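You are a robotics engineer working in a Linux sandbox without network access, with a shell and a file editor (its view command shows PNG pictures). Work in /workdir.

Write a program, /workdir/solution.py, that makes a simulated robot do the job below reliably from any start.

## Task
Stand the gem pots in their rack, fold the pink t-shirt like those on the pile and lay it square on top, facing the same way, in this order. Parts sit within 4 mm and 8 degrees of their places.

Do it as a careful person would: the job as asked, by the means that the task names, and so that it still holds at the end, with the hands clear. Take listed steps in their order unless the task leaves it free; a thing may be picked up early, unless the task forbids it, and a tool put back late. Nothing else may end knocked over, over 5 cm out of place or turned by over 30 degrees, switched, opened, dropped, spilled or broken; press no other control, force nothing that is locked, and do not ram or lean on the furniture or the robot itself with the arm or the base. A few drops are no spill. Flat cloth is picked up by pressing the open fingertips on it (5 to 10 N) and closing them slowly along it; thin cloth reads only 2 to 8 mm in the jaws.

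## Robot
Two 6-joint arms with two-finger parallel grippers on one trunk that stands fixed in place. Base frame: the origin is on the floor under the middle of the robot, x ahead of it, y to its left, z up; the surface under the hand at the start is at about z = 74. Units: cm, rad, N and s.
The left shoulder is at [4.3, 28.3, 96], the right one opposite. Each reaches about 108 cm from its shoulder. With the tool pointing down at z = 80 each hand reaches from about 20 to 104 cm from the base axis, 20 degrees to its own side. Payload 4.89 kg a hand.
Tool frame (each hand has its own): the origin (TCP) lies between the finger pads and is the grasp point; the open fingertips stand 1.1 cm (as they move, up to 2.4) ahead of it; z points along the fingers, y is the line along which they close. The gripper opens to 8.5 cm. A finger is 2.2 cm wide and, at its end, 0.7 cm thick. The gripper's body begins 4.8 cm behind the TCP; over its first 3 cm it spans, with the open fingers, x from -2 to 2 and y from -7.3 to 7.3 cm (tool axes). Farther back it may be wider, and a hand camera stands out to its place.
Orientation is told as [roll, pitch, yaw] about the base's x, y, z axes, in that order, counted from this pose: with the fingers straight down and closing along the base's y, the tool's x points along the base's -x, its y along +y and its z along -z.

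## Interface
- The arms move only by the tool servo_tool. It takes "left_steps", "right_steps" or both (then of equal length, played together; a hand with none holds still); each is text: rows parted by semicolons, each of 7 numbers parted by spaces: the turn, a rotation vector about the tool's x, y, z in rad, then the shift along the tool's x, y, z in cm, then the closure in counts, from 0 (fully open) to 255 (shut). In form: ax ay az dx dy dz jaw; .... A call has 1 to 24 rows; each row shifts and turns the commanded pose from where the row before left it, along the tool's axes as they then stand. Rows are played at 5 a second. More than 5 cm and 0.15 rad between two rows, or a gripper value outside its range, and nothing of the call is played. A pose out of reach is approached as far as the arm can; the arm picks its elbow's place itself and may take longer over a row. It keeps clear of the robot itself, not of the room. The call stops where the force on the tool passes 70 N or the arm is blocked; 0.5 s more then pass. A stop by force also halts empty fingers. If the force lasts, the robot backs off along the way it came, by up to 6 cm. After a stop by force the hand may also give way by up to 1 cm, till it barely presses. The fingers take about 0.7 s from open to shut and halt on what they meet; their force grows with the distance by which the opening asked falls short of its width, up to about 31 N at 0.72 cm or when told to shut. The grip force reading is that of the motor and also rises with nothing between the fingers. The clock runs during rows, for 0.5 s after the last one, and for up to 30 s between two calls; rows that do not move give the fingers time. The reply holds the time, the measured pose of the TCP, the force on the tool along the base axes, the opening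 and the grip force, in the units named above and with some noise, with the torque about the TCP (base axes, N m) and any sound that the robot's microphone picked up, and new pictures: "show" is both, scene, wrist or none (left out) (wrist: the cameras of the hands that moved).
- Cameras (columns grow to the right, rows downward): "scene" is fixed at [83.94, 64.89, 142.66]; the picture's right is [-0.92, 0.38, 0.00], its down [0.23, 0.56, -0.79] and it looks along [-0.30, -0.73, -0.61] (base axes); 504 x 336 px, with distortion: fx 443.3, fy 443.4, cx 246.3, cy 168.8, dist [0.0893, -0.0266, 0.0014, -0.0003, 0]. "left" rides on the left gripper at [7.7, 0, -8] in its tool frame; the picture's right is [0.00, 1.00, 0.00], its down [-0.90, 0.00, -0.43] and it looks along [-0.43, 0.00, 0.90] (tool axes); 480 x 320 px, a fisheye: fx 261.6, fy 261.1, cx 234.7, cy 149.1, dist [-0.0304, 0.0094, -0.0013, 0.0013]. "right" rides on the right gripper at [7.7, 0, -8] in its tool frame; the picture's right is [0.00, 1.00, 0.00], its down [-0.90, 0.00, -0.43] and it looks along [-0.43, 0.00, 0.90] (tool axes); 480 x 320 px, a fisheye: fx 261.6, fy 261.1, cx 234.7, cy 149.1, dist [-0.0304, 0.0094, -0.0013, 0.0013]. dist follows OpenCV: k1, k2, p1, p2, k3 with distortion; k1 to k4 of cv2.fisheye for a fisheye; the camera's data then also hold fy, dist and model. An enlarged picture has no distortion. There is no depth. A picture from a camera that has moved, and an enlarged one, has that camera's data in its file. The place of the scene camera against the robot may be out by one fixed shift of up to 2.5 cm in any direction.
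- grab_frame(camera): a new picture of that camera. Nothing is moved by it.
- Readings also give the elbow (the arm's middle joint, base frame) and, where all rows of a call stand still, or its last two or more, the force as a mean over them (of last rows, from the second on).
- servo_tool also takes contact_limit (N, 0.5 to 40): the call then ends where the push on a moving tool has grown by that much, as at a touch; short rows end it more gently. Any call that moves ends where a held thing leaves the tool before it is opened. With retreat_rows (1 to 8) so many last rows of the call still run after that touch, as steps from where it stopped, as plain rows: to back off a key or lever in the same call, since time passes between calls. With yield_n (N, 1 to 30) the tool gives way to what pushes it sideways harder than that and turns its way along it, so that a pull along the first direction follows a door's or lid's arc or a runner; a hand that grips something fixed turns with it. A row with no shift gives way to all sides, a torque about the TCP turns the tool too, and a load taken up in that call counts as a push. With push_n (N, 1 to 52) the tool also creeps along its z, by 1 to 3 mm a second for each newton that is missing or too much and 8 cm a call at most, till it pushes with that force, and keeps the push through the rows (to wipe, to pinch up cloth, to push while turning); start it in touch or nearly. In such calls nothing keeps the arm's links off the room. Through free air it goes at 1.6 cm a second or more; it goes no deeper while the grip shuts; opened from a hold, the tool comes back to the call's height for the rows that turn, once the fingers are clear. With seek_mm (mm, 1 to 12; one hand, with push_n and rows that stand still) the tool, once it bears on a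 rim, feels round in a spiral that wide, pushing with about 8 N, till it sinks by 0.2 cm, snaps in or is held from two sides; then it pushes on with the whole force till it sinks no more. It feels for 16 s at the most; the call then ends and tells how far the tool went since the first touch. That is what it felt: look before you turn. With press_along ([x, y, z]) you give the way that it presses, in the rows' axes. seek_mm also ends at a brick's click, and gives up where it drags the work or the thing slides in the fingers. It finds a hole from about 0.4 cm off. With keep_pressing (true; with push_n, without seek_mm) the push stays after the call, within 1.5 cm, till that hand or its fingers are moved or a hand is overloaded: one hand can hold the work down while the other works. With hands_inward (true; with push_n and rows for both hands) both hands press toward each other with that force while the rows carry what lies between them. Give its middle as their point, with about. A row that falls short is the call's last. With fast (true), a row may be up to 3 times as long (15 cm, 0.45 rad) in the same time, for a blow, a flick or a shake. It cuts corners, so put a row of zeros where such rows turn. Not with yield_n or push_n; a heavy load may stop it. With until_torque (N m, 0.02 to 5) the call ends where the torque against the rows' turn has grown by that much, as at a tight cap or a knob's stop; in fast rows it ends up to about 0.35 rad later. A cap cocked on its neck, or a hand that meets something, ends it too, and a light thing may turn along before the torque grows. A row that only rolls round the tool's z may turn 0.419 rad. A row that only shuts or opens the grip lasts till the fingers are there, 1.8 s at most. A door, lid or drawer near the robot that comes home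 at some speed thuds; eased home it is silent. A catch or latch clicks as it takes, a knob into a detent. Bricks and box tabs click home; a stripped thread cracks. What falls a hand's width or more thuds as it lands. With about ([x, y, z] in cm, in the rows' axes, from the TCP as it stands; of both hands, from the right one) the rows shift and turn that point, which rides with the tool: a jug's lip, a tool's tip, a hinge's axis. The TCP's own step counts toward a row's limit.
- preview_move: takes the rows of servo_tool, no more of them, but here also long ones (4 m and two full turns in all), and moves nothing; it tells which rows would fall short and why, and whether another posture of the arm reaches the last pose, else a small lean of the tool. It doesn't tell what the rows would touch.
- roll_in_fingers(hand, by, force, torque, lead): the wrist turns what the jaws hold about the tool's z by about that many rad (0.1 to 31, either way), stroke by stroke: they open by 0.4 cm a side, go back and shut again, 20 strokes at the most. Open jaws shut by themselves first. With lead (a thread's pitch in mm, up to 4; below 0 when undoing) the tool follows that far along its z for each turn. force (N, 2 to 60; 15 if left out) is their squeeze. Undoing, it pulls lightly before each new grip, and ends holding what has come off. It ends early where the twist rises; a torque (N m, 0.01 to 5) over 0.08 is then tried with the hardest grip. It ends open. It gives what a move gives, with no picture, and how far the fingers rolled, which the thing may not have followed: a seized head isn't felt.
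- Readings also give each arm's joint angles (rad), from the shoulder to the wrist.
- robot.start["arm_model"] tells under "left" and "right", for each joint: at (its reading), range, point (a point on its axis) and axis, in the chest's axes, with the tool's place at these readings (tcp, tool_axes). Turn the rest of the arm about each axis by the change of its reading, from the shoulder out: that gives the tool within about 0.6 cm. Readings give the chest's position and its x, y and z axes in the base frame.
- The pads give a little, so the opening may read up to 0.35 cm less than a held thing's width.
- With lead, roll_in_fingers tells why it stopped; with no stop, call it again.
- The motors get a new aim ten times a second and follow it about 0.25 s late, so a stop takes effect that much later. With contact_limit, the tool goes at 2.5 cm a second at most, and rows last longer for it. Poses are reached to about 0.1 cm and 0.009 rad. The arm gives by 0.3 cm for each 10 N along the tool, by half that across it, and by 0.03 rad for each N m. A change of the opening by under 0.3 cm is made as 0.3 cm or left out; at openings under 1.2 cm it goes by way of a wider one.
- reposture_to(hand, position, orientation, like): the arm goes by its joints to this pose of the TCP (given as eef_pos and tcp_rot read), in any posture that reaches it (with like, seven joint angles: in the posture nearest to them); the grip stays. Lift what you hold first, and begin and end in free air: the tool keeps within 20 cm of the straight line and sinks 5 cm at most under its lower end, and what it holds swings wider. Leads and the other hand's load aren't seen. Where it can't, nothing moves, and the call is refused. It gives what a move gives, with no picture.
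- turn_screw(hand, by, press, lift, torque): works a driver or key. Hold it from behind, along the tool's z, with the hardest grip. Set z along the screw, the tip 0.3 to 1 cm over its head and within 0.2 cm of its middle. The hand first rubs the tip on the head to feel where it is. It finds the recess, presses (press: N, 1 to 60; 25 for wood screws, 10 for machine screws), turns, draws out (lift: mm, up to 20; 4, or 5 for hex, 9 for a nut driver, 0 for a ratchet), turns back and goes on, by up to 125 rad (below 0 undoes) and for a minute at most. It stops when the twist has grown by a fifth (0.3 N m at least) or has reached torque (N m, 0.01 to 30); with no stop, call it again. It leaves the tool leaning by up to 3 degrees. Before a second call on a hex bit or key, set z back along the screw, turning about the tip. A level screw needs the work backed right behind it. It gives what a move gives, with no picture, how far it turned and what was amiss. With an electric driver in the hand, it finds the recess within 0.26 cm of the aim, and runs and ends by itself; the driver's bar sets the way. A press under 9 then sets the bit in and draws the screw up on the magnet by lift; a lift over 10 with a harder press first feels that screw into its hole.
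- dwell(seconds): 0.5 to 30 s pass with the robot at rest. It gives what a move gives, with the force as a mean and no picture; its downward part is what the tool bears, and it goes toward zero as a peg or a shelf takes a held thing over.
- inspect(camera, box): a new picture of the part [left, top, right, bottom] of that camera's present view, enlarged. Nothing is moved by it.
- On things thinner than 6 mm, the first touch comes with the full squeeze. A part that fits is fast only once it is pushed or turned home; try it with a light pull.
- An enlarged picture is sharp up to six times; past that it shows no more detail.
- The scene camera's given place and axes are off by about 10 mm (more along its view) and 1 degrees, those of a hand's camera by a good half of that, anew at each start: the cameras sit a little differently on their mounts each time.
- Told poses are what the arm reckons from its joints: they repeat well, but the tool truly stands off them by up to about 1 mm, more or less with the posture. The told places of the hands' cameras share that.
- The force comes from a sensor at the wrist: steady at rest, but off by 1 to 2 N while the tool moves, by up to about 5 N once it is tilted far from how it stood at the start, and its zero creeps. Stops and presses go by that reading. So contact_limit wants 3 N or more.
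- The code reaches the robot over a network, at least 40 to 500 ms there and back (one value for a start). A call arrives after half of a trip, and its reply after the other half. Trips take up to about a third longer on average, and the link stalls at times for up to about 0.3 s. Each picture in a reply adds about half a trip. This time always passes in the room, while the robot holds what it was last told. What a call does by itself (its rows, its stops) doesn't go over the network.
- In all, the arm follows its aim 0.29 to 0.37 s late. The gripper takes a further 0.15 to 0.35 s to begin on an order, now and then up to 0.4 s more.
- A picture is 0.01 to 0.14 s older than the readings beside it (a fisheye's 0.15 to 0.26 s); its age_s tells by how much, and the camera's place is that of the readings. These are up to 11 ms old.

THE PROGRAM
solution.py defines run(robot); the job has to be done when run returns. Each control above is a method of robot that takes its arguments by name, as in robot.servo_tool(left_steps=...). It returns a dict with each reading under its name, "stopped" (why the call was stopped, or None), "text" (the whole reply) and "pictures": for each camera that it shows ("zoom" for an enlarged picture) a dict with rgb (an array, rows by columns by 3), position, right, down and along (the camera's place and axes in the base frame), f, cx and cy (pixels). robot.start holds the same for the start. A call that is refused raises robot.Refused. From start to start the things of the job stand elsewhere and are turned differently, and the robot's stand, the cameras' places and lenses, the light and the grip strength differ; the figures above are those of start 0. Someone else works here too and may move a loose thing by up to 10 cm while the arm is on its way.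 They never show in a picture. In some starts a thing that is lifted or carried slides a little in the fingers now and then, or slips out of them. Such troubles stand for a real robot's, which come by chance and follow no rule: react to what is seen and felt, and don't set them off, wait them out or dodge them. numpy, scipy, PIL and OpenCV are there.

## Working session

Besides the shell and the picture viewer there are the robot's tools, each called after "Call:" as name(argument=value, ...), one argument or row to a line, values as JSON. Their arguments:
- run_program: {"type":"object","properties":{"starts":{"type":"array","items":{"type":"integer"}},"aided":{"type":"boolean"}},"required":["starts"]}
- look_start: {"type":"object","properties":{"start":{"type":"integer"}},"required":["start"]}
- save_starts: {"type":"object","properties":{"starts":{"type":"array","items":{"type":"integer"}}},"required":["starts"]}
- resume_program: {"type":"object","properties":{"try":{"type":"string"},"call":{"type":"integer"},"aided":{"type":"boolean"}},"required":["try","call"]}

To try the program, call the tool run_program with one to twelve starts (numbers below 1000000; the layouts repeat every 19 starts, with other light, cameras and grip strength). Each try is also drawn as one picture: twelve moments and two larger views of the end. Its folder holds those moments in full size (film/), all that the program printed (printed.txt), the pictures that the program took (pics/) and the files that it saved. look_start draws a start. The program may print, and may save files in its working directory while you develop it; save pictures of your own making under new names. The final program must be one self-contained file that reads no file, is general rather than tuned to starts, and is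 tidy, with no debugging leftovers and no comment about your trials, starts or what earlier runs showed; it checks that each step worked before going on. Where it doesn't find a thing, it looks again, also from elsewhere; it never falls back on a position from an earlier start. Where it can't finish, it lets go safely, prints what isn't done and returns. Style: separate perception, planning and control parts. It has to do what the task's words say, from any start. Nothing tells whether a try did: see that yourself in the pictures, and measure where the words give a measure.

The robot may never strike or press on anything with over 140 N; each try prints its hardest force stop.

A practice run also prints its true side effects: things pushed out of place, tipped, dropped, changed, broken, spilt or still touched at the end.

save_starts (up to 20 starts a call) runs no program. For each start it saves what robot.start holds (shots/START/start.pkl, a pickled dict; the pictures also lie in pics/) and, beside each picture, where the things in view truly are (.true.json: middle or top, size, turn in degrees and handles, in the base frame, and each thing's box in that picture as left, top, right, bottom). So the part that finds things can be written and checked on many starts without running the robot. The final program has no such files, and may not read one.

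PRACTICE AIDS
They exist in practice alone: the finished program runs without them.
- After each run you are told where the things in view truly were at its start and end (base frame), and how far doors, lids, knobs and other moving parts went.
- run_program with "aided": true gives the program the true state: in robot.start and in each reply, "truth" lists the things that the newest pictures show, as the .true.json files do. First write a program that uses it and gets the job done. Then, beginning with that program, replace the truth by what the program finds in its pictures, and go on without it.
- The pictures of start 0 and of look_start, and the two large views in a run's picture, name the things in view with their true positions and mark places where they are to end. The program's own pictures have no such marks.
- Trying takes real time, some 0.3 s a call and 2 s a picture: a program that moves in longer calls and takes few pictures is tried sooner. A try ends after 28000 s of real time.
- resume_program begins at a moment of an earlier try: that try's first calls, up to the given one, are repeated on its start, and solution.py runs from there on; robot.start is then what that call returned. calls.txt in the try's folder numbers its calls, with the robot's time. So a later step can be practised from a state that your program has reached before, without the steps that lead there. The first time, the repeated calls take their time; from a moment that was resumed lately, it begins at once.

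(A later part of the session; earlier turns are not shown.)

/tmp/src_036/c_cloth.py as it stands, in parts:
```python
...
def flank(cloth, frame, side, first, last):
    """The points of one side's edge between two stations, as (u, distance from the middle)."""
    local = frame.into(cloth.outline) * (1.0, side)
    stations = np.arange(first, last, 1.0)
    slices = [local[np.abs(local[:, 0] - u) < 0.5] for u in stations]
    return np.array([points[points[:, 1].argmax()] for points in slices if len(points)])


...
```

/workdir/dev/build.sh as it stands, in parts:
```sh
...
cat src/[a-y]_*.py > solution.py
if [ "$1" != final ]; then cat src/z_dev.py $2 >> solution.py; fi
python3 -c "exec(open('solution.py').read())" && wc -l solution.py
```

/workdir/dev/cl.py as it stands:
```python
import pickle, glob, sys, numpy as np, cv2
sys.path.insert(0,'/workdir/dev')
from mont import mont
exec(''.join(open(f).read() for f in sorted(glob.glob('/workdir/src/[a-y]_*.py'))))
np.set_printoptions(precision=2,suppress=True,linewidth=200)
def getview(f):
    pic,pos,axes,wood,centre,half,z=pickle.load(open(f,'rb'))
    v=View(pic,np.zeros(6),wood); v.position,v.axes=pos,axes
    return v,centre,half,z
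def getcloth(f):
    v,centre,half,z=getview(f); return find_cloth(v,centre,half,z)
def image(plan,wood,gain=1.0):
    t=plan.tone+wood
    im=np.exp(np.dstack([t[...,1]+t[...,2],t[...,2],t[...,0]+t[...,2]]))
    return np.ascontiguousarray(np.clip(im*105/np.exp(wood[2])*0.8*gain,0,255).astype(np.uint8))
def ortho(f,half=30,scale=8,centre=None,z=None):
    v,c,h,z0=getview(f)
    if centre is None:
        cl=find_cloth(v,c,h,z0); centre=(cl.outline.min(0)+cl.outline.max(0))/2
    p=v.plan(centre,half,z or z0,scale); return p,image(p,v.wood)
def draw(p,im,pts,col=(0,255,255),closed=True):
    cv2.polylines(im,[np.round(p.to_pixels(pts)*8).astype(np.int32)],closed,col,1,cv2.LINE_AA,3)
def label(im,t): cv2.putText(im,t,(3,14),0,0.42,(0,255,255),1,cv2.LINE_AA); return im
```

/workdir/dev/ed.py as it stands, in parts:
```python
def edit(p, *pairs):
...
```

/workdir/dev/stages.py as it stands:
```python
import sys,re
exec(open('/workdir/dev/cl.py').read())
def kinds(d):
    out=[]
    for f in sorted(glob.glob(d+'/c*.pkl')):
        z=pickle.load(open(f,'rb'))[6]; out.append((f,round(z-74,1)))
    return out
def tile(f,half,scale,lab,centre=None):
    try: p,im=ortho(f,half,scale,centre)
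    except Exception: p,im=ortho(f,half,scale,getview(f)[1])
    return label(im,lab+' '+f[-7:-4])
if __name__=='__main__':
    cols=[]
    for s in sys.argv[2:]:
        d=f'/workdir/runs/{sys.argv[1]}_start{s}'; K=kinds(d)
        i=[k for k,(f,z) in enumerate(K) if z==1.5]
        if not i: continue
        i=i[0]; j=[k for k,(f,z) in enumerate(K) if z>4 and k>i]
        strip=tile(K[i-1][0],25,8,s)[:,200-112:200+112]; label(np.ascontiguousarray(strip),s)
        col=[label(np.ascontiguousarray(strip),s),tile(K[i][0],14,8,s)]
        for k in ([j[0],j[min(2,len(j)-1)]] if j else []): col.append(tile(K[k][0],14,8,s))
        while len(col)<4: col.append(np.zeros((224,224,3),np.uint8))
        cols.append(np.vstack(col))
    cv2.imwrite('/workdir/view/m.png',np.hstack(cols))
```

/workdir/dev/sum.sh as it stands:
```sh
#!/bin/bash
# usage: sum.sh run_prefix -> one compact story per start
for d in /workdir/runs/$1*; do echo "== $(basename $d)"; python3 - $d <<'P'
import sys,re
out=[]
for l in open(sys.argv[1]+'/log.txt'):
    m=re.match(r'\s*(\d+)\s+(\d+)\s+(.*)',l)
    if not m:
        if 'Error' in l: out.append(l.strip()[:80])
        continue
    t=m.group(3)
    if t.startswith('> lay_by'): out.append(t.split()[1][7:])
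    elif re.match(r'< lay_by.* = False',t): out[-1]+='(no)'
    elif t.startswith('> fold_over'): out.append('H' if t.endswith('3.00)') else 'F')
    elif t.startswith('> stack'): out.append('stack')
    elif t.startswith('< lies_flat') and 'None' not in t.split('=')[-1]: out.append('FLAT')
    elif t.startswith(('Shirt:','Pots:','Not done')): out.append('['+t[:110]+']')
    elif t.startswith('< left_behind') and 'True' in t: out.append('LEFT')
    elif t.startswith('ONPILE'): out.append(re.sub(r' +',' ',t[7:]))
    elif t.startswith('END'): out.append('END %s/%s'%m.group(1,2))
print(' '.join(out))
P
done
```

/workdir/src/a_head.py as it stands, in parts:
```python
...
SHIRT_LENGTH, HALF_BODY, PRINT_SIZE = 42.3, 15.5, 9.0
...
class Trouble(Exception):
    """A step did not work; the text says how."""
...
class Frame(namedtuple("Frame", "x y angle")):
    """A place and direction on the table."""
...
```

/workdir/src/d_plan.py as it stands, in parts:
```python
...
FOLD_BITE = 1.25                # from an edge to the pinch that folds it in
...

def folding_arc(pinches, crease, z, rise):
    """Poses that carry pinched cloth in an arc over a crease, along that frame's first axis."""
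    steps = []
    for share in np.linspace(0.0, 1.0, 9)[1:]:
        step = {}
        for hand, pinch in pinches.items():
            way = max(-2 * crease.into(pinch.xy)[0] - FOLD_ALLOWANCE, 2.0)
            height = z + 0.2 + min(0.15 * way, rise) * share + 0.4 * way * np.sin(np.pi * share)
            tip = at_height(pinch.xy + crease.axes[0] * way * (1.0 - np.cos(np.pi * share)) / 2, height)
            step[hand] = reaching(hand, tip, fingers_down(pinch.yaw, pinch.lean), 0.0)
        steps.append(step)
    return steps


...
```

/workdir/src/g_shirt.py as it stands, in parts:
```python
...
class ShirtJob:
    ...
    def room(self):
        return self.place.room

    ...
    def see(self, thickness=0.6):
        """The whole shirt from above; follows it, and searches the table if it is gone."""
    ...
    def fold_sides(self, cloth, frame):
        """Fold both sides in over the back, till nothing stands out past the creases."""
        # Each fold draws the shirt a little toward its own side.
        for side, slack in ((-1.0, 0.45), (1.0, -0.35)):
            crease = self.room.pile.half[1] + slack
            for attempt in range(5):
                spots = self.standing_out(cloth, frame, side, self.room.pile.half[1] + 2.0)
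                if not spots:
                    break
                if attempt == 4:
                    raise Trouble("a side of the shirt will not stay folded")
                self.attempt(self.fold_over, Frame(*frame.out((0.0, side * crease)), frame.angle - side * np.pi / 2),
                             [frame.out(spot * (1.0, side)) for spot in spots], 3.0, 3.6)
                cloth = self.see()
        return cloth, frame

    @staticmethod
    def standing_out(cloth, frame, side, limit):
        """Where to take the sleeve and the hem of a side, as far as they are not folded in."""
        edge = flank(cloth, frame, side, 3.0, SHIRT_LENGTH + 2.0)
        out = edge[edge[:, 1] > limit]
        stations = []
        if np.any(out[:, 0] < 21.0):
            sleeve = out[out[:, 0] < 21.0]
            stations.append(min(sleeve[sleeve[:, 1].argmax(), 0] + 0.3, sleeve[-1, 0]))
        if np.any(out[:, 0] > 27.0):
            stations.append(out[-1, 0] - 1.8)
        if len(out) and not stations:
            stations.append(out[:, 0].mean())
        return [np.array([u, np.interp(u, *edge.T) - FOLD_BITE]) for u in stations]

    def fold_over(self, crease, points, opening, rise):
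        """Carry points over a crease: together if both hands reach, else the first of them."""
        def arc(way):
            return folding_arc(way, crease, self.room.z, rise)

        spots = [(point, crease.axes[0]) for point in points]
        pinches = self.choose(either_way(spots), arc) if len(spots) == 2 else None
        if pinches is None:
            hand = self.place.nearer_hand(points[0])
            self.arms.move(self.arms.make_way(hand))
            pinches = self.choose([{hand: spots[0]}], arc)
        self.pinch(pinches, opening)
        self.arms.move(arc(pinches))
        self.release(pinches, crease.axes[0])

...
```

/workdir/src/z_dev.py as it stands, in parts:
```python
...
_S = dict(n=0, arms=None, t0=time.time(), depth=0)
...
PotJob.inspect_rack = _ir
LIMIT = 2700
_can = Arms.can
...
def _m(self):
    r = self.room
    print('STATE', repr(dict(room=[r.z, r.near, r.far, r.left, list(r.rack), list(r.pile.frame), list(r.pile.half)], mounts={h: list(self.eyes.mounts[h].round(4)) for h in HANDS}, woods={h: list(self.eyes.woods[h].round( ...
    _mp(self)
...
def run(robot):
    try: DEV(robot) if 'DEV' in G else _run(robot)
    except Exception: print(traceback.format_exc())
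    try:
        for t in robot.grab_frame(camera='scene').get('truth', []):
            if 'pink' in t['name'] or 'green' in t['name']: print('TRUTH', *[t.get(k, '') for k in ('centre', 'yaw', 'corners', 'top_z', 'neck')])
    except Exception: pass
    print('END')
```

```bash
cd /workdir; cut -c1-230 runs/039_start54/log.txt; tail -22 runs/039_start54/calls.txt | tr '\n' ';'; for s in 40 41 43 44 46 49 52 53 55 56; do grep "> fold_over" runs/036_start$s/log.txt | head -2 | cut -c25-; done
```

```text
    3     9 TEXT ['right hand out of reach, approached as far as the arm can: row 17 (row 17: joint 3 at its end (1 is at the shoulder); short by 0.7 cm and 0.0 rad)']
   10    12 go None [49.9, 0.02, 98.44] F[0.1, 0.5, -0.6] o2.49 | [79.33, 6.93, 98.27] F[0.5, -0.3, -0.8] o2.49
   10    12 way [['right']]
   15    18 play None [64.3, 5.08, 115.53] F[0.6, 0.2, 0.0] o8.51 | [45.23, -47.05, 107.94] F[0.5, -0.2, -0.1] o8.48
   18    29 TEXT ['right hand out of reach, approached as far as the arm can: row 18 (row 18: joint 3 at its end (1 is at the shoulder); short by 2.3 cm and 0.0 rad)']
   23    31 TEXT ['right hand out of reach, approached as far as the arm can: row 1 (row 1: joint 3 at its end (1 is at the shoulder); short by 0.9 cm and 0.0 rad)']
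   27    33 go None [50.02, -3.93, 98.51] F[0.2, 0.2, -0.2] o2.52 | [79.35, 9.13, 98.34] F[0.6, 0.2, -1.4] o2.52
   27    34 cannot {r:P[ 45. -47. 108.]}
   27    35 way [['left', 'right']]
   34    42 play None [64.3, 5.08, 115.64] F[0.3, 0.3, 0.5] o8.48 | [45.1, -46.95, 108.02] F[0.3, -0.5, 0.1] o8.51
   43    53 go None [79.93, 0.05, 98.55] F[0.8, 0.0, -0.5] o2.52 | [49.98, 9.92, 98.24] F[0.9, -0.3, -0.6] o2.52
   43    53 way [['right']]
   48    60 play None [64.29, 5.03, 115.62] F[0.2, 0.3, -0.2] o8.51 | [45.15, -47.05, 108.07] F[0.8, 0.2, -0.5] o8.51
   58    68 go None [79.99, 24.07, 98.53] F[0.3, 0.4, -0.2] o2.49 | [49.94, 17.94, 98.24] F[-0.1, -0.2, 0.1] o2.49
   58    69 way [['right']]
   63    73 play None [64.18, 5.16, 115.66] F[1.0, 0.3, -0.1] o8.51 | [45.11, -47.09, 108.02] F[0.3, 0.5, -0.4] o8.51
   75    84 skip None [27.75, -34.11, 109.13] F[0.4, 0.6, -0.5] o0.00 | [27.51, -48.1, 108.98] F[0.6, 0.1, -0.5] o0.00
   79    88 skip None [50.59, -35.34, 85.82] F[0.5, 0.6, -0.4] o0.00 | [50.34, -49.2, 85.72] F[1.0, -0.2, 0.2] o0.00 [ 50.74 -35.48  85.6 ]
   88    97 TRUTH [54.8, 8.1, 76.6]  [[43.3, 10.3, 74.5], [49.6, -0.5, 77.1], [65.8, 0.3, 74.7], [56.8, 19.4, 74.8]] 81.3 [53.3, 19.5, 74.1]
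   88    97 TRUTH [45.0, -42.5, 77.1] -94.0   
   88    97 END
13 32.6 s servo_tool;14 33.9 s servo_tool;15 34.0 s preview_move;16 38.0 s servo_tool;17 42.7 s servo_tool;18 42.8 s preview_move;19 48.4 s servo_tool;20 48.5 s preview_move;21 51.6 s servo_tool;22 57.6 s servo_tool;23 57.7 s preview_move;24 63.0 s servo_tool;25 63.1 s preview_move;26 66.4 s servo_tool;27 72.2 s servo_tool;28 75.0 s servo_tool;29 79.2 s servo_tool;30 80.9 s servo_tool;31 83.1 s servo_tool;32 83.2 s preview_move;33 88.3 s servo_tool;34 88.4 s grab_frame;( (43.22 10.00 1.59) ([54.9  -3.58] [85.1   5.86]) 3.00 3.60)
( (42.81 27.59 -1.55) ([53.77 41.88] [84.51 34.01]) 3.00 3.60)
( (48.20 -1.81 1.56) ([ 59.19 -15.34] [89.85 -7.34]) 3.00 3.60)
( (48.39 16.05 -1.58) ([58.02 25.36] [90.15 20.83]) 3.00 3.60)
( (44.69 7.91 1.59) ([55.9  -4.66] [85.9   3.32]) 3.00 3.60)
( (44.42 25.74 -1.56) ([56.71 38.83] [86.18 32.1 ]) 3.00 3.60)
( (34.35 7.43 1.58) ([45.67 -5.99] [76.1   2.94]) 3.00 3.60)
( (34.27 25.02 -1.57) ([45.31 39.04] [76.09 30.68]) 3.00 3.60)
( (46.55 5.74 1.54) ([58.48 -7.82] [88.22 -1.02]) 3.00 3.60)
( (47.04 23.29 -1.60) ([60.23 36.47] [89.07 27.58]) 3.00 3.60)
( (37.92 27.75 1.57) ([49.51 13.94] [79.62 22.84]) 3.00 3.60)
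( (37.92 45.74 -1.57) ([49.36 59.12] [79.71 50.84]) 3.00 3.60)
( (43.80 13.55 1.60) ([55.75  0.61] [85.72  9.53]) 3.00 3.60)
( (43.34 30.97 -1.54) ([54.28 45.33] [84.93 37.73]) 3.00 3.60)
( (32.50 0.61 1.56) ([ 43.78 -13.22] [74.38 -4.67]) 3.00 3.60)
( (32.61 18.31 -1.58) ([44.64 32.21] [74.35 23.75]) 3.00 3.60)
( (45.16 8.06 1.60) ([57.   -4.09] [87.    4.05]) 3.00 3.60)
( (44.64 26.36 -1.54) ([53.76 37.2 ] [86.3 32.6]) 3.00 3.60)
( (42.99 4.88 1.51) ([52.97 -9.68] [84.35 -2.9 ]) 3.00 3.60)
( (44.08 22.53 -1.63) ([56.19 35.69] [86.11 25.62]) 3.00 3.60)
```

```bash
cd /workdir; python3 - <<'EOF'
exec(open('dev/ed.py').read())
edit('g_shirt.py',
(("        # Each fold draws the shirt", "    @staticmethod"), '''        half = self.room.pile.half[1]
        # Each fold draws the shirt a little toward its own side, and the sleeve draws its crease inward.
        for side, slack in ((-1.0, 1.35), (1.0, 0.55)):
            crease = Frame(*frame.out((0.0, side * (half + slack))), frame.angle - side * (np.pi / 2 + 0.022))
            for attempt in range(5):
                spots = standing_out(cloth, frame, side, half + 2.2)
                if not spots:
                    break
                if attempt == 4:
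                    raise Trouble("a side of the shirt will not stay folded")
                self.attempt(self.fold_over, crease, spots, 3.0, 3.6)
                cloth = self.see()
        return cloth, frame

'''),
(("    @staticmethod", "    def fold_over"), ""))
edit('d_plan.py',
('def folding_arc(', '''def standing_out(cloth, frame, side, limit):
    """Where to take the sleeve and the hem of a side, as far as they are not folded in."""
    edge = flank(cloth, frame, side, 3.0, SHIRT_LENGTH + 2.0)
    out = edge[edge[:, 1] > limit]
    stations = []
    if np.any(out[:, 0] < 21.0):
        sleeve = out[out[:, 0] < 21.0]
        stations.append(min(sleeve[sleeve[:, 1].argmax(), 0] + 0.3, sleeve[-1, 0]))
    if np.any(out[:, 0] > 27.0):
        stations.append(out[-1, 0] - 1.8)
    if len(out) and not stations:
        stations.append(out[:, 0].mean())
    return [frame.out((u, side * (np.interp(u, *edge.T) - FOLD_BITE))) for u in stations]


def folding_arc('''))
edit('z_dev.py', ("LIMIT = 2700", "LIMIT = 3600"),
("""    try:
        for t in robot.grab_frame(camera='scene')""", """    try:
        p = robot.start['pictures']['scene'] if 'scene' in robot.start['pictures'] else robot.grab_frame(camera='scene')['pictures']['scene']
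        c = np.array([*_S['pile'].frame.origin, 78.0]) - p['position']
        u, v = (p['f'] * (c @ p[k]) / (c @ p['along']) + p[o] for k, o in (('right', 'cx'), ('down', 'cy')))
        u, v = np.clip(u, 66, 437), np.clip(v, 44, 291)
        cv2.imwrite('end.png', robot.inspect(camera='scene', box=[int(u - 66), int(v - 44), int(u + 66), int(v + 44)])['pictures']['zoom']['rgb'][..., ::-1])
    except Exception: pass
    try:
        for t in robot.grab_frame(camera='scene')"""),
("    r = self.room\n", "    r = self.room; _S['pile'] = r.pile\n"))
EOF
dev/build.sh dev
```

```text
1938 solution.py
```

Call:
run_program(
  starts=[57,58,61,64,66,67,68,69,70,71,72,73],
  aided=true,
)

```text
start 57: the program ran to its end; ended at 389 s after 215 calls; force stops 0; side effects: none; picture: runs/040_start57/film.png
truly, at the start (base frame, cm): pot rack middle [83.2, -12.9, 74.8], turned 13.0 degrees; gem pot middle [35.7, -8.8, 75.9], turned -45.0 degrees; gem pot middle [53.6, -7.8, 75.9], turned -96.0 degrees; gem pot middle [65.0, -8.9, 75.9], turned 172.0 degrees; pink t-shirt middle [51.3, 19.5, 76.6], its own corners (two of the hem, then the upper outer ends) [[52.9, 18.6, 74.1], [50.4, 24.8, 74.1], [48.8, 28.7, 74.5], [56.7, 11.3, 74.1]], the middle of its top edge [52.9, 30.9, 74.1], 24% lying open; wide petal ring middle [55.8, -51.6, 75.1], turned -90.0 degrees; folded green t-shirt middle [45.5, -32.7, 77.1], turned -86.0 degrees; folded white t-shirt middle [46.7, -32.1, 75.0], turned -89.0 degrees; leaf pair middle [57.8, -63.0, 74.6], turned 0.0 degrees; wide petal ring middle [40.8, -51.6, 75.1], turned -80.0 degrees
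truly, at the end (base frame, cm): pot rack middle [83.2, -12.9, 74.8], turned 13.0 degrees; gem pot middle [76.6, -14.4, 76.5], turned -119.0 degrees; gem pot middle [83.2, -13.0, 76.5], turned -171.0 degrees; gem pot middle [89.9, -11.4, 76.5], turned 96.0 degrees; pink t-shirt middle [44.6, -32.8, 79.4], its own corners (two of the hem, then the upper outer ends) [[54.1, -28.8, 79.1], [55.1, -35.5, 79.3], [46.0, -26.8, 79.5], [46.8, -34.8, 79.3]], the middle of its top edge [55.7, -32.6, 79.0], 27% lying open; wide petal ring middle [40.8, -51.6, 75.1], turned -80.0 degrees; folded green t-shirt middle [45.5, -32.7, 77.1], turned -86.0 degrees; wide petal ring middle [55.8, -51.6, 75.1], turned -90.0 degrees; folded white t-shirt middle [46.7, -32.1, 75.0], turned -89.0 degrees; wide petal ring middle [40.9, -65.6, 75.1], turned -60.0 degrees; leaf pair middle [57.8, -63.0, 74.6], turned 0.0 degrees

start 58: the program ran to its end; ended at 365 s after 210 calls; force stops 0; side effects: none; picture: runs/040_start58/film.png
truly, at the start (base frame, cm): pot rack middle [71.0, -20.5, 74.8], turned 82.0 degrees; gem pot middle [64.9, 0.6, 75.9], turned 32.0 degrees; gem pot middle [35.1, 0.8, 75.9], turned 138.0 degrees; gem pot middle [43.8, -3.4, 75.9], turned -127.0 degrees; pink t-shirt middle [48.5, 21.6, 76.6], its own corners (two of the hem, then the upper outer ends) [[50.0, 20.5, 74.1], [48.2, 26.9, 74.1], [47.1, 30.9, 74.5], [52.9, 12.7, 74.1]], the middle of its top edge [51.4, 32.7, 74.1], 24% lying open; folded green t-shirt middle [46.2, -27.1, 77.1], turned -90.0 degrees; folded white t-shirt middle [47.2, -26.8, 75.0], turned -92.0 degrees; wide petal ring middle [55.8, -46.7, 75.1], turned -90.0 degrees; wide petal ring middle [40.8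, -46.7, 75.1], turned -80.0 degrees; leaf pair middle [57.8, -58.0, 74.6], turned 0.0 degrees
truly, at the end (base frame, cm): pot rack middle [71.0, -20.5, 74.8], turned 82.0 degrees; gem pot middle [70.9, -20.4, 76.5], turned 27.0 degrees; gem pot middle [70.0, -27.2, 76.5], turned 132.0 degrees; gem pot middle [71.9, -13.7, 76.5], turned -132.0 degrees; pink t-shirt middle [44.8, -27.2, 79.3], its own corners (two of the hem, then the upper outer ends) [[54.6, -24.1, 78.9], [55.4, -30.2, 79.6], [45.7, -22.3, 79.6], [47.6, -31.3, 79.0]], the middle of its top edge [55.3, -27.4, 79.2], 27% lying open; wide petal ring middle [40.8, -46.7, 75.1], turned -80.0 degrees; wide petal ring middle [55.8, -46.7, 75.1], turned -90.0 degrees; wide petal ring middle [40.9, -60.6, 75.1], turned -60.0 degrees; folded green t-shirt middle [46.2, -27.1, 77.1], turned -90.0 degrees; leaf pair middle [57.8, -58.0, 74.6], turned 0.0 degrees; folded white t-shirt middle [47.2, -26.8, 75.0], turned -92.0 degrees; stamen ring middle [37.8, -71.5, 74.5], turned -90.0 degrees

start 61: the program ran to its end; ended at 369 s after 215 calls; force stops 0; side effects: none; picture: runs/040_start61/film.png
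truly, at the start (base frame, cm): pot rack middle [80.0, -18.5, 74.8], turned 45.0 degrees; gem pot middle [49.5, -4.3, 75.9], turned 144.0 degrees; gem pot middle [57.3, -3.9, 75.9], turned 146.0 degrees; gem pot middle [34.1, 1.9, 75.9], turned 108.0 degrees; pink t-shirt middle [55.1, 27.7, 76.6], its own corners (two of the hem, then the upper outer ends) [[57.0, 27.5, 74.1], [52.2, 32.1, 74.1], [49.0, 34.9, 74.5], [63.6, 22.5, 74.1]], the middle of its top edge [51.9, 38.7, 74.1], 24% lying open; folded green t-shirt middle [42.0, -22.4, 77.1], turned -87.0 degrees; wide petal ring middle [50.8, -41.7, 75.1], turned -90.0 degrees; folded white t-shirt middle [43.1, -21.8, 75.0], turned -90.0 degrees
truly, at the end (base frame, cm): pot rack middle [80.0, -18.5, 74.8], turned 45.0 degrees; gem pot middle [75.2, -23.4, 76.5], turned 98.0 degrees; gem pot middle [80.1, -18.5, 76.5], turned 100.0 degrees; gem pot middle [84.8, -13.6, 76.5], turned 62.0 degrees; pink t-shirt middle [39.7, -22.6, 79.4], its own corners (two of the hem, then the upper outer ends) [[50.1, -18.9, 79.2], [49.5, -26.2, 78.5], [40.8, -17.3, 79.5], [41.0, -26.0, 79.5]], the middle of its top edge [50.2, -22.7, 78.8], 28% lying open; wide petal ring middle [50.8, -41.7, 75.1], turned -90.0 degrees; wide petal ring middle [35.8, -41.7, 75.1], turned -80.0 degrees; leaf pair middle [52.8, -53.0, 74.6], turned 0.0 degrees; wide petal ring middle [35.9, -55.6, 75.1], turned -60.0 degrees; folded green t-shirt middle [42.0, -22.4, 77.1], turned -87.0 degrees; stamen ring middle [32.8, -66.5, 74.5], turned -90.0 degrees; folded white t-shirt middle [43.1, -21.8, 75.0], turned -90.0 degrees; stem planter middle [51.8, -76.5, 84.7], turned -90.0 degrees

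start 64: the program ran to its end; ended at 427 s after 224 calls; force stops 0; side effects: none; picture: runs/040_start64/film.png
truly, at the start (base frame, cm): pot rack middle [88.4, -16.6, 74.8], turned -37.0 degrees; gem pot middle [41.2, -12.2, 75.9], turned -154.0 degrees; gem pot middle [46.7, -4.7, 75.9], turned 108.0 degrees; gem pot middle [65.3, -20.2, 75.9], turned 58.0 degrees; pink t-shirt middle [65.8, 11.0, 76.6], its own corners (two of the hem, then the upper outer ends) [[67.7, 11.1, 74.1], [62.2, 14.9, 74.1], [58.7, 17.3, 74.5], [74.9, 7.0, 74.1]], the middle of its top edge [61.0, 21.4, 74.1], 24% lying open; folded green t-shirt middle [51.8, -36.1, 77.1], turned -90.0 degrees; folded white t-shirt middle [52.8, -35.9, 75.0], turned -92.0 degrees; wide petal ring middle [60.8, -56.6, 75.1], turned -90.0 degrees; wide petal ring middle [45.9, -56.6, 75.1], turned -80.0 degrees; leaf pair middle [62.8, -68.0, 74.6], turned 0.0 degrees
truly, at the end (base frame, cm): pot rack middle [88.4, -16.6, 74.8], turned -37.0 degrees; gem pot middle [82.8, -12.6, 76.5], turned -102.0 degrees; gem pot middle [88.4, -16.8, 76.5], turned 170.0 degrees; gem pot middle [93.9, -20.7, 76.5], turned 104.0 degrees; pink t-shirt middle [51.0, -36.6, 79.4], its own corners (two of the hem, then the upper outer ends) [[61.2, -31.4, 79.3], [60.4, -37.8, 79.6], [52.9, -31.7, 79.6], [52.6, -39.9, 79.5]], the middle of its top edge [58.5, -37.5, 81.3], 27% lying open; folded green t-shirt middle [51.8, -36.1, 77.1], turned -90.0 degrees; wide petal ring middle [45.9, -56.6, 75.1], turned -80.0 degrees; folded white t-shirt middle [52.8, -35.9, 75.0], turned -92.0 degrees; wide petal ring middle [60.8, -56.6, 75.1], turned -90.0 degrees; wide petal ring middle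 [45.9, -70.6, 75.1], turned -60.0 degrees; leaf pair middle [62.8, -68.0, 74.6], turned 0.0 degrees
truly, parts that move: light switch rocker turns from -7 (shut) to 7 (open) degrees: 7 at the start, 7 to 7 on the way, 7 at the end

start 66: the program ran to its end; ended at 451 s after 220 calls; force stops 0; side effects: none; picture: runs/040_start66/film.png
truly, at the start (base frame, cm): pot rack middle [80.8, -5.1, 74.8], turned 94.0 degrees; gem pot middle [48.5, 15.7, 75.9], turned -167.0 degrees; gem pot middle [68.7, 1.7, 75.9], turned -115.0 degrees; gem pot middle [55.6, 3.7, 75.9], turned 53.0 degrees; pink t-shirt middle [65.0, 30.4, 76.6], its own corners (two of the hem, then the upper outer ends) [[66.7, 29.6, 74.1], [63.9, 35.7, 74.1], [62.0, 39.5, 74.5], [70.8, 22.5, 74.1]], the middle of its top edge [66.1, 41.9, 74.1], 24% lying open; folded green t-shirt middle [50.5, -15.8, 77.1], turned -89.0 degrees; wide petal ring middle [60.8, -36.7, 75.1], turned -90.0 degrees; folded white t-shirt middle [51.5, -15.4, 75.0], turned -92.0 degrees; wide petal ring middle [45.8, -36.7, 75.1], turned -80.0 degrees; leaf pair middle [62.8, -48.0, 74.6], turned 0.0 degrees; wide petal ring middle [45.9, -50.6, 75.1], turned -60.0 degrees
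truly, at the end (base frame, cm): pot rack middle [80.8, -5.1, 74.8], turned 94.0 degrees; gem pot middle [81.3, -11.9, 76.5], turned -161.0 degrees; gem pot middle [80.3, 1.7, 76.5], turned -110.0 degrees; gem pot middle [80.7, -5.1, 76.5], turned 59.0 degrees; pink t-shirt middle [49.1, -15.7, 79.5], its own corners (two of the hem, then the upper outer ends) [[59.7, -13.9, 78.8], [57.7, -15.4, 79.7], [50.5, -9.5, 79.6], [53.0, -16.8, 79.0]], the middle of its top edge [59.6, -15.6, 78.8], 25% lying open; wide petal ring middle [45.9, -50.6, 75.1], turned -60.0 degrees; wide petal ring middle [45.8, -36.7, 75.1], turned -80.0 degrees; stamen ring middle [42.8, -61.5, 74.5], turned -90.0 degrees; leaf pair middle [62.8, -48.0, 74.6], turned 0.0 degrees; wide petal ring middle [60.8, -36.7, 75.1], turned -90.0 degrees; stem planter middle [61.8, -71.5, 84.7], turned -90.0 degrees; folded green t-shirt middle [50.5, -15.8, 77.1], turned -89.0 degrees
truly, parts that move: light switch rocker turns from -7 (shut) to 7 (open) degrees: 7 at the start, 7 to 7 on the way, 7 at the end

start 67: the program ran to its end; ended at 466 s after 202 calls; force stops 0; side effects: none; picture: runs/040_start67/film.png
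truly, at the start (base frame, cm): pot rack middle [78.3, -27.4, 74.8], turned -59.0 degrees; gem pot middle [35.9, -16.0, 75.9], turned -19.0 degrees; gem pot middle [44.6, -9.6, 75.9], turned -176.0 degrees; gem pot middle [43.4, 0.6, 75.9], turned 45.0 degrees; pink t-shirt middle [62.5, 17.8, 76.6], its own corners (two of the hem, then the upper outer ends) [[64.4, 17.9, 74.1], [59.0, 21.9, 74.1], [55.6, 24.4, 74.5], [71.4, 13.5, 74.1]], the middle of its top edge [58.0, 28.4, 74.1], 24% lying open; wide petal ring middle [55.8, -51.7, 75.1], turned -90.0 degrees; folded green t-shirt middle [47.4, -32.7, 77.1], turned -83.0 degrees; folded white t-shirt middle [48.6, -31.7, 75.0], turned -85.0 degrees; leaf pair middle [57.8, -63.0, 74.6], turned 0.0 degrees; wide petal ring middle [40.8, -51.7, 75.1], turned -80.0 degrees; wide petal ring middle [40.9, -65.6, 75.1], turned -60.0 degrees
truly, at the end (base frame, cm): pot rack middle [78.3, -27.4, 74.8], turned -59.0 degrees; gem pot middle [81.8, -33.3, 76.5], turned 10.0 degrees; gem pot middle [74.8, -21.6, 76.5], turned -147.0 degrees; gem pot middle [78.4, -27.4, 76.5], turned 73.0 degrees; pink t-shirt middle [45.3, -32.7, 79.3], its own corners (two of the hem, then the upper outer ends) [[56.3, -27.6, 79.7], [55.8, -33.7, 79.1], [45.9, -28.0, 79.5], [47.6, -35.8, 78.9]], the middle of its top edge [55.5, -31.3, 78.8], 28% lying open; wide petal ring middle [40.8, -51.7, 75.1], turned -80.0 degrees; folded green t-shirt middle [47.4, -32.7, 77.1], turned -83.0 degrees; wide petal ring middle [55.8, -51.7, 75.1], turned -90.0 degrees; folded white t-shirt middle [48.6, -31.7, 75.0], turned -85.0 degrees; wide petal ring middle [40.9, -65.6, 75.1], turned -60.0 degrees; leaf pair middle [57.8, -63.0, 74.6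], turned 0.0 degrees

start 68: the program ran to its end; ended at 444 s after 223 calls; force stops 0; side effects: none; picture: runs/040_start68/film.png
truly, at the start (base frame, cm): pot rack middle [75.7, 9.1, 74.8], turned 92.0 degrees; gem pot middle [44.9, 21.5, 75.9], turned 72.0 degrees; gem pot middle [58.0, 6.6, 75.9], turned 44.0 degrees; gem pot middle [49.0, 12.5, 75.9], turned -60.0 degrees; pink t-shirt middle [61.2, 36.1, 76.6], its own corners (two of the hem, then the upper outer ends) [[63.0, 36.1, 74.1], [57.8, 40.2, 74.1], [54.5, 42.8, 74.5], [70.0, 31.6, 74.1]], the middle of its top edge [56.9, 46.8, 74.1], 24% lying open; folded green t-shirt middle [50.6, -13.2, 77.1], turned -90.0 degrees; folded white t-shirt middle [51.6, -12.9, 75.0], turned -92.0 degrees; wide petal ring middle [60.8, -36.7, 75.1], turned -90.0 degrees; wide petal ring middle [45.8, -36.7, 75.1], turned -80.0 degrees
truly, at the end (base frame, cm): pot rack middle [75.7, 9.1, 74.8], turned 92.0 degrees; gem pot middle [75.8, 2.3, 76.5], turned 72.0 degrees; gem pot middle [75.7, 9.1, 76.5], turned 44.0 degrees; gem pot middle [75.4, 16.0, 76.5], turned -60.0 degrees; pink t-shirt middle [49.2, -13.3, 79.4], its own corners (two of the hem, then the upper outer ends) [[59.6, -7.8, 79.6], [58.2, -17.3, 79.0], [52.0, -10.1, 80.3], [48.5, -16.1, 78.6]], the middle of its top edge [59.2, -11.4, 78.9], 28% lying open; wide petal ring middle [45.9, -50.6, 75.1], turned -60.0 degrees; wide petal ring middle [45.8, -36.7, 75.1], turned -80.0 degrees; stamen ring middle [42.8, -61.5, 74.5], turned -90.0 degrees; leaf pair middle [62.8, -48.0, 74.6], turned 0.0 degrees; wide petal ring middle [60.8, -36.7, 75.1], turned -90.0 degrees; stem planter middle [61.8, -71.5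, 84.7], turned -90.0 degrees
truly, parts that move: light switch rocker turns from -7 (shut) to 7 (open) degrees: 7 at the start, 7 to 7 on the way, 7 at the end

start 69: the program ran to its end; ended at 570 s after 263 calls; force stops 0; side effects: none; picture: runs/040_start69/film.png
truly, at the start (base frame, cm): pot rack middle [91.8, -13.0, 74.8], turned -128.0 degrees; gem pot middle [48.3, 0.6, 75.9], turned -92.0 degrees; gem pot middle [54.9, -7.7, 75.9], turned 162.0 degrees; gem pot middle [77.8, -10.2, 75.9], turned -22.0 degrees; pink t-shirt middle [66.0, 12.1, 76.6], its own corners (two of the hem, then the upper outer ends) [[67.4, 10.9, 74.1], [66.3, 17.5, 74.1], [65.5, 21.6, 74.5], [69.7, 3.0, 74.1]], the middle of its top edge [70.0, 22.9, 74.1], 24% lying open; folded green t-shirt middle [59.7, -31.1, 77.1], turned -96.0 degrees; folded white t-shirt middle [60.7, -31.4, 75.0], turned -99.0 degrees; wide petal ring middle [65.8, -51.7, 75.1], turned -90.0 degrees; wide petal ring middle [50.8, -51.7, 75.1], turned -80.0 degrees; leaf pair middle [67.8, -63.0, 74.6], turned 0.0 degrees
truly, at the end (base frame, cm): pot rack middle [91.8, -13.0, 74.8], turned -128.0 degrees; gem pot middle [95.9, -7.5, 76.5], turned -86.0 degrees; gem pot middle [91.7, -13.0, 76.5], turned 134.0 degrees; gem pot middle [87.6, -18.4, 76.5], turned -56.0 degrees; pink t-shirt middle [57.6, -30.5, 80.0], its own corners (two of the hem, then the upper outer ends) [[66.6, -27.4, 78.5], [52.2, -33.8, 80.4], [57.0, -35.1, 78.3], [58.9, -30.1, 80.0]], the middle of its top edge [69.9, -29.5, 78.4], 24% lying open; wide petal ring middle [50.8, -51.7, 75.1], turned -80.0 degrees; folded green t-shirt middle [59.7, -31.1, 77.1], turned -96.0 degrees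; wide petal ring middle [50.9, -65.6, 75.1], turned -60.0 degrees; wide petal ring middle [65.8, -51.7, 75.1], turned -90.0 degrees; folded white t-shirt middle [60.7, -31.4, 75.0], turned -99.0 degrees; leaf pair middle [67.8, -63.0, 74.6], turned 0.0 degrees; stamen ring middle [47.8, -76.5, 74.5], turned -90.0 degrees
truly, parts that move: light switch rocker turns from -7 (shut) to 7 (open) degrees: 7 at the start, 7 to 7 on the way, 7 at the end

start 70: the program ran to its end; ended at 393 s after 201 calls; force stops 0; side effects: none; picture: runs/040_start70/film.png
truly, at the start (base frame, cm): pot rack middle [68.8, -12.3, 74.8], turned 177.0 degrees; gem pot middle [59.2, 4.0, 75.9], turned 158.0 degrees; gem pot middle [44.8, -9.7, 75.9], turned 81.0 degrees; gem pot middle [66.0, -27.4, 75.9], turned 29.0 degrees; pink t-shirt middle [47.0, 19.3, 76.6], its own corners (two of the hem, then the upper outer ends) [[48.6, 18.2, 74.1], [46.7, 24.6, 74.1], [45.4, 28.6, 74.5], [51.6, 10.5, 74.1]], the middle of its top edge [49.8, 30.4, 74.1], 24% lying open; folded green t-shirt middle [40.0, -26.8, 77.1], turned -91.0 degrees; folded white t-shirt middle [41.0, -26.6, 75.0], turned -94.0 degrees; wide petal ring middle [50.8, -46.7, 75.1], turned -90.0 degrees; wide petal ring middle [35.8, -46.7, 75.1], turned -80.0 degrees; leaf pair middle [52.8, -58.0, 74.6], turned 0.0 degrees
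truly, at the end (base frame, cm): pot rack middle [68.8, -12.3, 74.8], turned 177.0 degrees; gem pot middle [68.7, -12.3, 76.5], turned -116.0 degrees; gem pot middle [61.9, -11.9, 76.5], turned -171.0 degrees; gem pot middle [75.5, -12.7, 76.5], turned 119.0 degrees; pink t-shirt middle [38.4, -26.8, 79.5], its own corners (two of the hem, then the upper outer ends) [[48.5, -24.1, 79.0], [46.3, -29.1, 79.1], [39.6, -22.2, 79.5], [40.5, -32.3, 79.2]], the middle of its top edge [49.5, -26.5, 79.2], 26% lying open; wide petal ring middle [50.8, -46.7, 75.1], turned -90.0 degrees; wide petal ring middle [35.8, -46.7, 75.1], turned -80.0 degrees; leaf pair middle [52.8, -58.0, 74.6], turned 0.0 degrees; wide petal ring middle [35.9, -60.6, 75.1], turned -60.0 degrees; folded green t-shirt middle [40.0, -26.8, 77.1], turned -91.0 degrees; folded white t-shirt middle [41.0, -26.6, 75.0], turned -94.0 degrees; stamen ring middle [32.8, -71.5, 74.5], turned -90.0 degrees

start 71: the program ran to its end; ended at 501 s after 249 calls; force stops 0; side effects: none; picture: runs/040_start71/film.png
truly, at the start (base frame, cm): pot rack middle [81.9, -6.3, 74.8], turned -73.0 degrees; gem pot middle [46.1, -2.2, 75.9], turned 35.0 degrees; gem pot middle [57.8, -13.8, 75.9], turned 168.0 degrees; gem pot middle [96.5, -23.2, 75.9], turned -54.0 degrees; pink t-shirt middle [58.8, 15.4, 76.6], its own corners (two of the hem, then the upper outer ends) [[60.3, 14.2, 74.1], [58.8, 20.7, 74.1], [57.8, 24.8, 74.5], [62.8, 6.4, 74.1]], the middle of its top edge [62.3, 26.3, 74.1], 24% lying open; folded green t-shirt middle [57.7, -32.1, 77.1], turned -83.0 degrees; folded white t-shirt middle [58.8, -31.1, 75.0], turned -85.0 degrees; wide petal ring middle [65.8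, -51.6, 75.1], turned -90.0 degrees; wide petal ring middle [50.8, -51.6, 75.1], turned -80.0 degrees; leaf pair middle [67.8, -63.0, 74.6], turned 0.0 degrees
truly, at the end (base frame, cm): pot rack middle [81.9, -6.3, 74.8], turned -73.0 degrees; gem pot middle [80.0, 0.3, 76.5], turned 52.0 degrees; gem pot middle [82.0, -6.3, 76.5], turned -175.0 degrees; gem pot middle [84.0, -12.9, 76.5], turned -37.0 degrees; pink t-shirt middle [56.3, -32.5, 79.5], its own corners (two of the hem, then the upper outer ends) [[66.1, -29.4, 79.7], [66.4, -32.5, 80.0], [56.0, -25.6, 79.8], [57.0, -36.3, 79.5]], the middle of its top edge [65.6, -30.7, 80.6], 24% lying open; wide petal ring middle [50.8, -51.6, 75.1], turned -80.0 degrees; folded green t-shirt middle [57.7, -32.1, 77.1], turned -83.0 degrees; wide petal ring middle [50.9, -65.6, 75.1], turned -60.0 degrees; folded white t-shirt middle [58.8, -31.1, 75.0], turned -85.0 degrees; wide petal ring middle [65.8, -51.6, 75.1], turned -90.0 degrees; leaf pair middle [67.8, -63.0, 74.6], turned 0.0 degrees

start 72: the program ran to its end; ended at 425 s after 226 calls; force stops 0; side effects: none; picture: runs/040_start72/film.png
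truly, at the start (base frame, cm): pot rack middle [68.4, -31.2, 74.8], turned -5.0 degrees; gem pot middle [69.6, -5.7, 75.9], turned 173.0 degrees; gem pot middle [55.1, 3.6, 75.9], turned 63.0 degrees; gem pot middle [59.5, -6.3, 75.9], turned -14.0 degrees; pink t-shirt middle [43.2, 18.2, 76.6], its own corners (two of the hem, then the upper outer ends) [[45.1, 18.0, 74.1], [40.3, 22.6, 74.1], [37.2, 25.5, 74.5], [51.5, 12.8, 74.1]], the middle of its top edge [40.1, 29.2, 74.1], 24% lying open; wide petal ring middle [50.8, -46.6, 75.1], turned -90.0 degrees; folded green t-shirt middle [41.3, -26.1, 77.1], turned -99.0 degrees; folded white t-shirt middle [42.3, -26.4, 75.0], turned -102.0 degrees; leaf pair middle [52.8, -58.0, 74.6], turned 0.0 degrees; wide petal ring middle [35.8, -46.7, 75.1], turned -80.0 degrees
truly, at the end (base frame, cm): pot rack middle [68.4, -31.2, 74.8], turned -5.0 degrees; gem pot middle [68.4, -31.2, 76.5], turned -101.0 degrees; gem pot middle [75.2, -31.7, 76.5], turned 148.0 degrees; gem pot middle [61.5, -30.7, 76.5], turned 71.0 degrees; pink t-shirt middle [40.2, -25.9, 79.4], its own corners (two of the hem, then the upper outer ends) [[51.1, -24.3, 79.2], [50.0, -29.1, 78.9], [42.8, -25.9, 79.6], [40.0, -29.3, 79.9]], the middle of its top edge [50.7, -27.5, 78.9], 26% lying open; wide petal ring middle [50.8, -46.6, 75.1], turned -90.0 degrees; wide petal ring middle [35.8, -46.7, 75.1], turned -80.0 degrees; leaf pair middle [52.8, -58.0, 74.6], turned 0.0 degrees; wide petal ring middle [35.9, -60.6, 75.1], turned -60.0 degrees; folded green t-shirt middle [41.3, -26.1, 77.1], turned -99.0 degrees; folded white t-shirt middle [42.3, -26.4, 75.0], turned -102.0 degrees; stamen ring middle [32.8, -71.5, 74.5], turned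 -90.0 degrees

start 73: the program ran to its end; ended at 434 s after 211 calls; force stops 0; side effects: none; picture: runs/040_start73/film.png
truly, at the start (base frame, cm): pot rack middle [76.1, -20.9, 74.8], turned 107.0 degrees; gem pot middle [49.7, -19.1, 75.9], turned 21.0 degrees; gem pot middle [39.1, -15.2, 75.9], turned 17.0 degrees; gem pot middle [60.3, -26.4, 75.9], turned -168.0 degrees; pink t-shirt middle [54.8, 8.1, 76.6], its own corners (two of the hem, then the upper outer ends) [[56.7, 7.7, 74.1], [52.6, 12.9, 74.1], [50.0, 16.2, 74.5], [62.3, 1.6, 74.1]], the middle of its top edge [53.3, 19.5, 74.1], 24% lying open; folded green t-shirt middle [45.0, -42.5, 77.1], turned -94.0 degrees; folded white t-shirt middle [46.0, -42.6, 75.0], turned -97.0 degrees; wide petal ring middle [55.8, -61.7, 75.1], turned -90.0 degrees; wide petal ring middle [40.8, -61.7, 75.1], turned -80.0 degrees; leaf pair middle [57.8, -73.0, 74.6], turned 0.0 degrees
truly, at the end (base frame, cm): pot rack middle [76.1, -20.9, 74.8], turned 107.0 degrees; gem pot middle [76.1, -20.9, 76.5], turned 30.0 degrees; gem pot middle [74.2, -14.4, 76.5], turned 32.0 degrees; gem pot middle [78.1, -27.4, 76.5], turned -152.0 degrees; pink t-shirt middle [43.6, -42.5, 79.4], its own corners (two of the hem, then the upper outer ends) [[53.6, -40.3, 78.9], [51.1, -45.9, 78.7], [46.2, -38.0, 79.6], [44.4, -47.2, 79.1]], the middle of its top edge [55.1, -42.7, 78.4], 27% lying open; folded green t-shirt middle [45.0, -42.5, 77.1], turned -94.0 degrees; folded white t-shirt middle [46.0, -42.6, 75.0], turned -97.0 degrees; wide petal ring middle [40.8, -61.7, 75.1], turned -80.0 degrees; wide petal ring middle [55.8, -61.7, 75.1], turned -90.0 degrees; wide petal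 ring middle [40.9, -75.6, 75.1], turned -60.0 degrees; leaf pair middle [57.8, -73.0, 74.6], turned 0.0 degrees
```

```bash
cd /workdir; dev/sum.sh 040 2>&1 | sed 's/a move was stopped: stopped in row//g; s/; the commanded pose is[^]]*//g' | cut -c1-420; grep -H "TEXT.*short\|cannot" runs/040*/log.txt | cut -c1-200 | head; python3 dev/stages.py 040 57 58 61 64 66 67 && cp view/m.png view/m1.png; python3 dev/stages.py 040 68 69 70 71 72 73 && cp view/m.png view/m2.png
```

```text
== 040_start57
ends hem FLAT F F H stack off [-0.98 0.22] ang 0.4 size [21.96 18.63] fill 0.92 off [ 0.28 -0.07] ang 0.3 size [22.07 18.76] fill 0.92 END 389/1797
== 040_start58
ends hem FLAT F F H stack off [-0.53 -0.11] ang 1.3 size [21.53 19.01] fill 0.95 END 365/1840
== 040_start61
ends hem FLAT F F H stack off [-0.9 -0.32] ang -0.2 size [21.97 19.73] fill 0.94 END 369/1807
== 040_start64
ends hem FLAT F F H stack off [ 0.08 -0.34] ang 3.0 size [21.47 19.14] fill 0.94 off [ 0.11 -0.21] ang 3.1 size [21.46 19.25] fill 0.93 END 427/1980
== 040_start66
ends hem FLAT F F H stack off [-1.2 -0.03] ang 4.4 size [21.44 17.43] fill 0.94 off [-0.58 -0.03] ang 0.4 size [21.17 17.72] fill 0.94 END 450/1965
== 040_start67
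ends hem FLAT F F H stack off [-0.92 0.26] ang 0.2 size [21.89 18.88] fill 0.96 END 464/1943
== 040_start68
ends hem FLAT F F H stack off [-1.6 -0.19] ang 2.6 size [21.67 19.99] fill 0.94 off [-0.37 0.05] ang 0.4 size [21.58 20.3 ] fill 0.93 END 444/2101
== 040_start69
ends corners hem FLAT F F H stack off [-3.72 0.63] ang -6.1 size [22.6 17.79] fill 0.82 off [-0.03 0.36] ang -4.3 size [22.32 17.7 ] fill 0.86 off [-0.12 0.05] ang -0.9 size [22.41 18.04] fill 0.84 END 569/2391
== 040_start70
ends hem FLAT F F H stack off [-0.51 0.01] ang 0.9 size [21.47 18.86] fill 0.93 END 392/1830
== 040_start71
ends hem FLAT F F H stack off [-1.5 -0.45] ang 5.1 size [21.15 17.49] fill 0.95 off [-0.47 -0.25] ang 3.8 size [21.03 17.57] fill 0.94 off [-0.38 -0.16] ang 3.4 size [20.82 17.58] fill 0.94 END 500/2219
== 040_start72
[Pots: no pot is between the fingers] ends hem FLAT F F H stack off [-1.93 0.33] ang -1.5 size [20.98 18.06] fill 0.95 off [-0.07 0.11] ang -1.6 size [21.57 18.12] fill 0.93 END 425/1939
== 040_start73
ends hem FLAT F F H stack off [-1.52 -0.06] ang 2.9 size [21.8 19.21] fill 0.94 off [ 0.03 -0.1 ] ang 0.1 size [22.05 19.31] fill 0.93 END 434/2008
runs/040_start58/log.txt:  251   974   cannot {l:P[78.14 27.66 76.4 ] r:P[47.62 36.08 76.4 ]}
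runs/040_start58/log.txt:  251   974   cannot {l:P[47.62 36.08 76.4 ] r:P[76.89 27.5  76.05]}
runs/040_start58/log.txt:  251   975   cannot {l:P[47.62 36.08 76.4 ] r:P[76.89 27.5  76.05]}
runs/040_start58/log.txt:  251   976   cannot {l:P[78.14 27.66 76.4 ] r:P[46.79 36.1  76.25]}
runs/040_start58/log.txt:  251   977   cannot {l:P[77.31 27.68 76.25] r:P[47.62 36.08 76.4 ]}
runs/040_start61/log.txt:  259  1055   cannot {l:P[44.86 37.19 76.4 ] r:P[73.72 28.11 76.11]}
runs/040_start61/log.txt:  259  1055   cannot {l:P[44.86 37.19 76.4 ] r:P[73.72 28.11 76.11]}
runs/040_start64/log.txt:  280  1132   cannot {l:P[85.05 30.21 76.4 ] r:P[54.1  37.43 76.35]}
runs/040_start64/log.txt:  280  1133   cannot {l:P[85.05 30.21 76.4 ] r:P[53.76 37.42 76.25]}
runs/040_start64/log.txt:  280  1134   cannot {l:P[84.22 30.2  76.25] r:P[54.1  37.43 76.35]}
```

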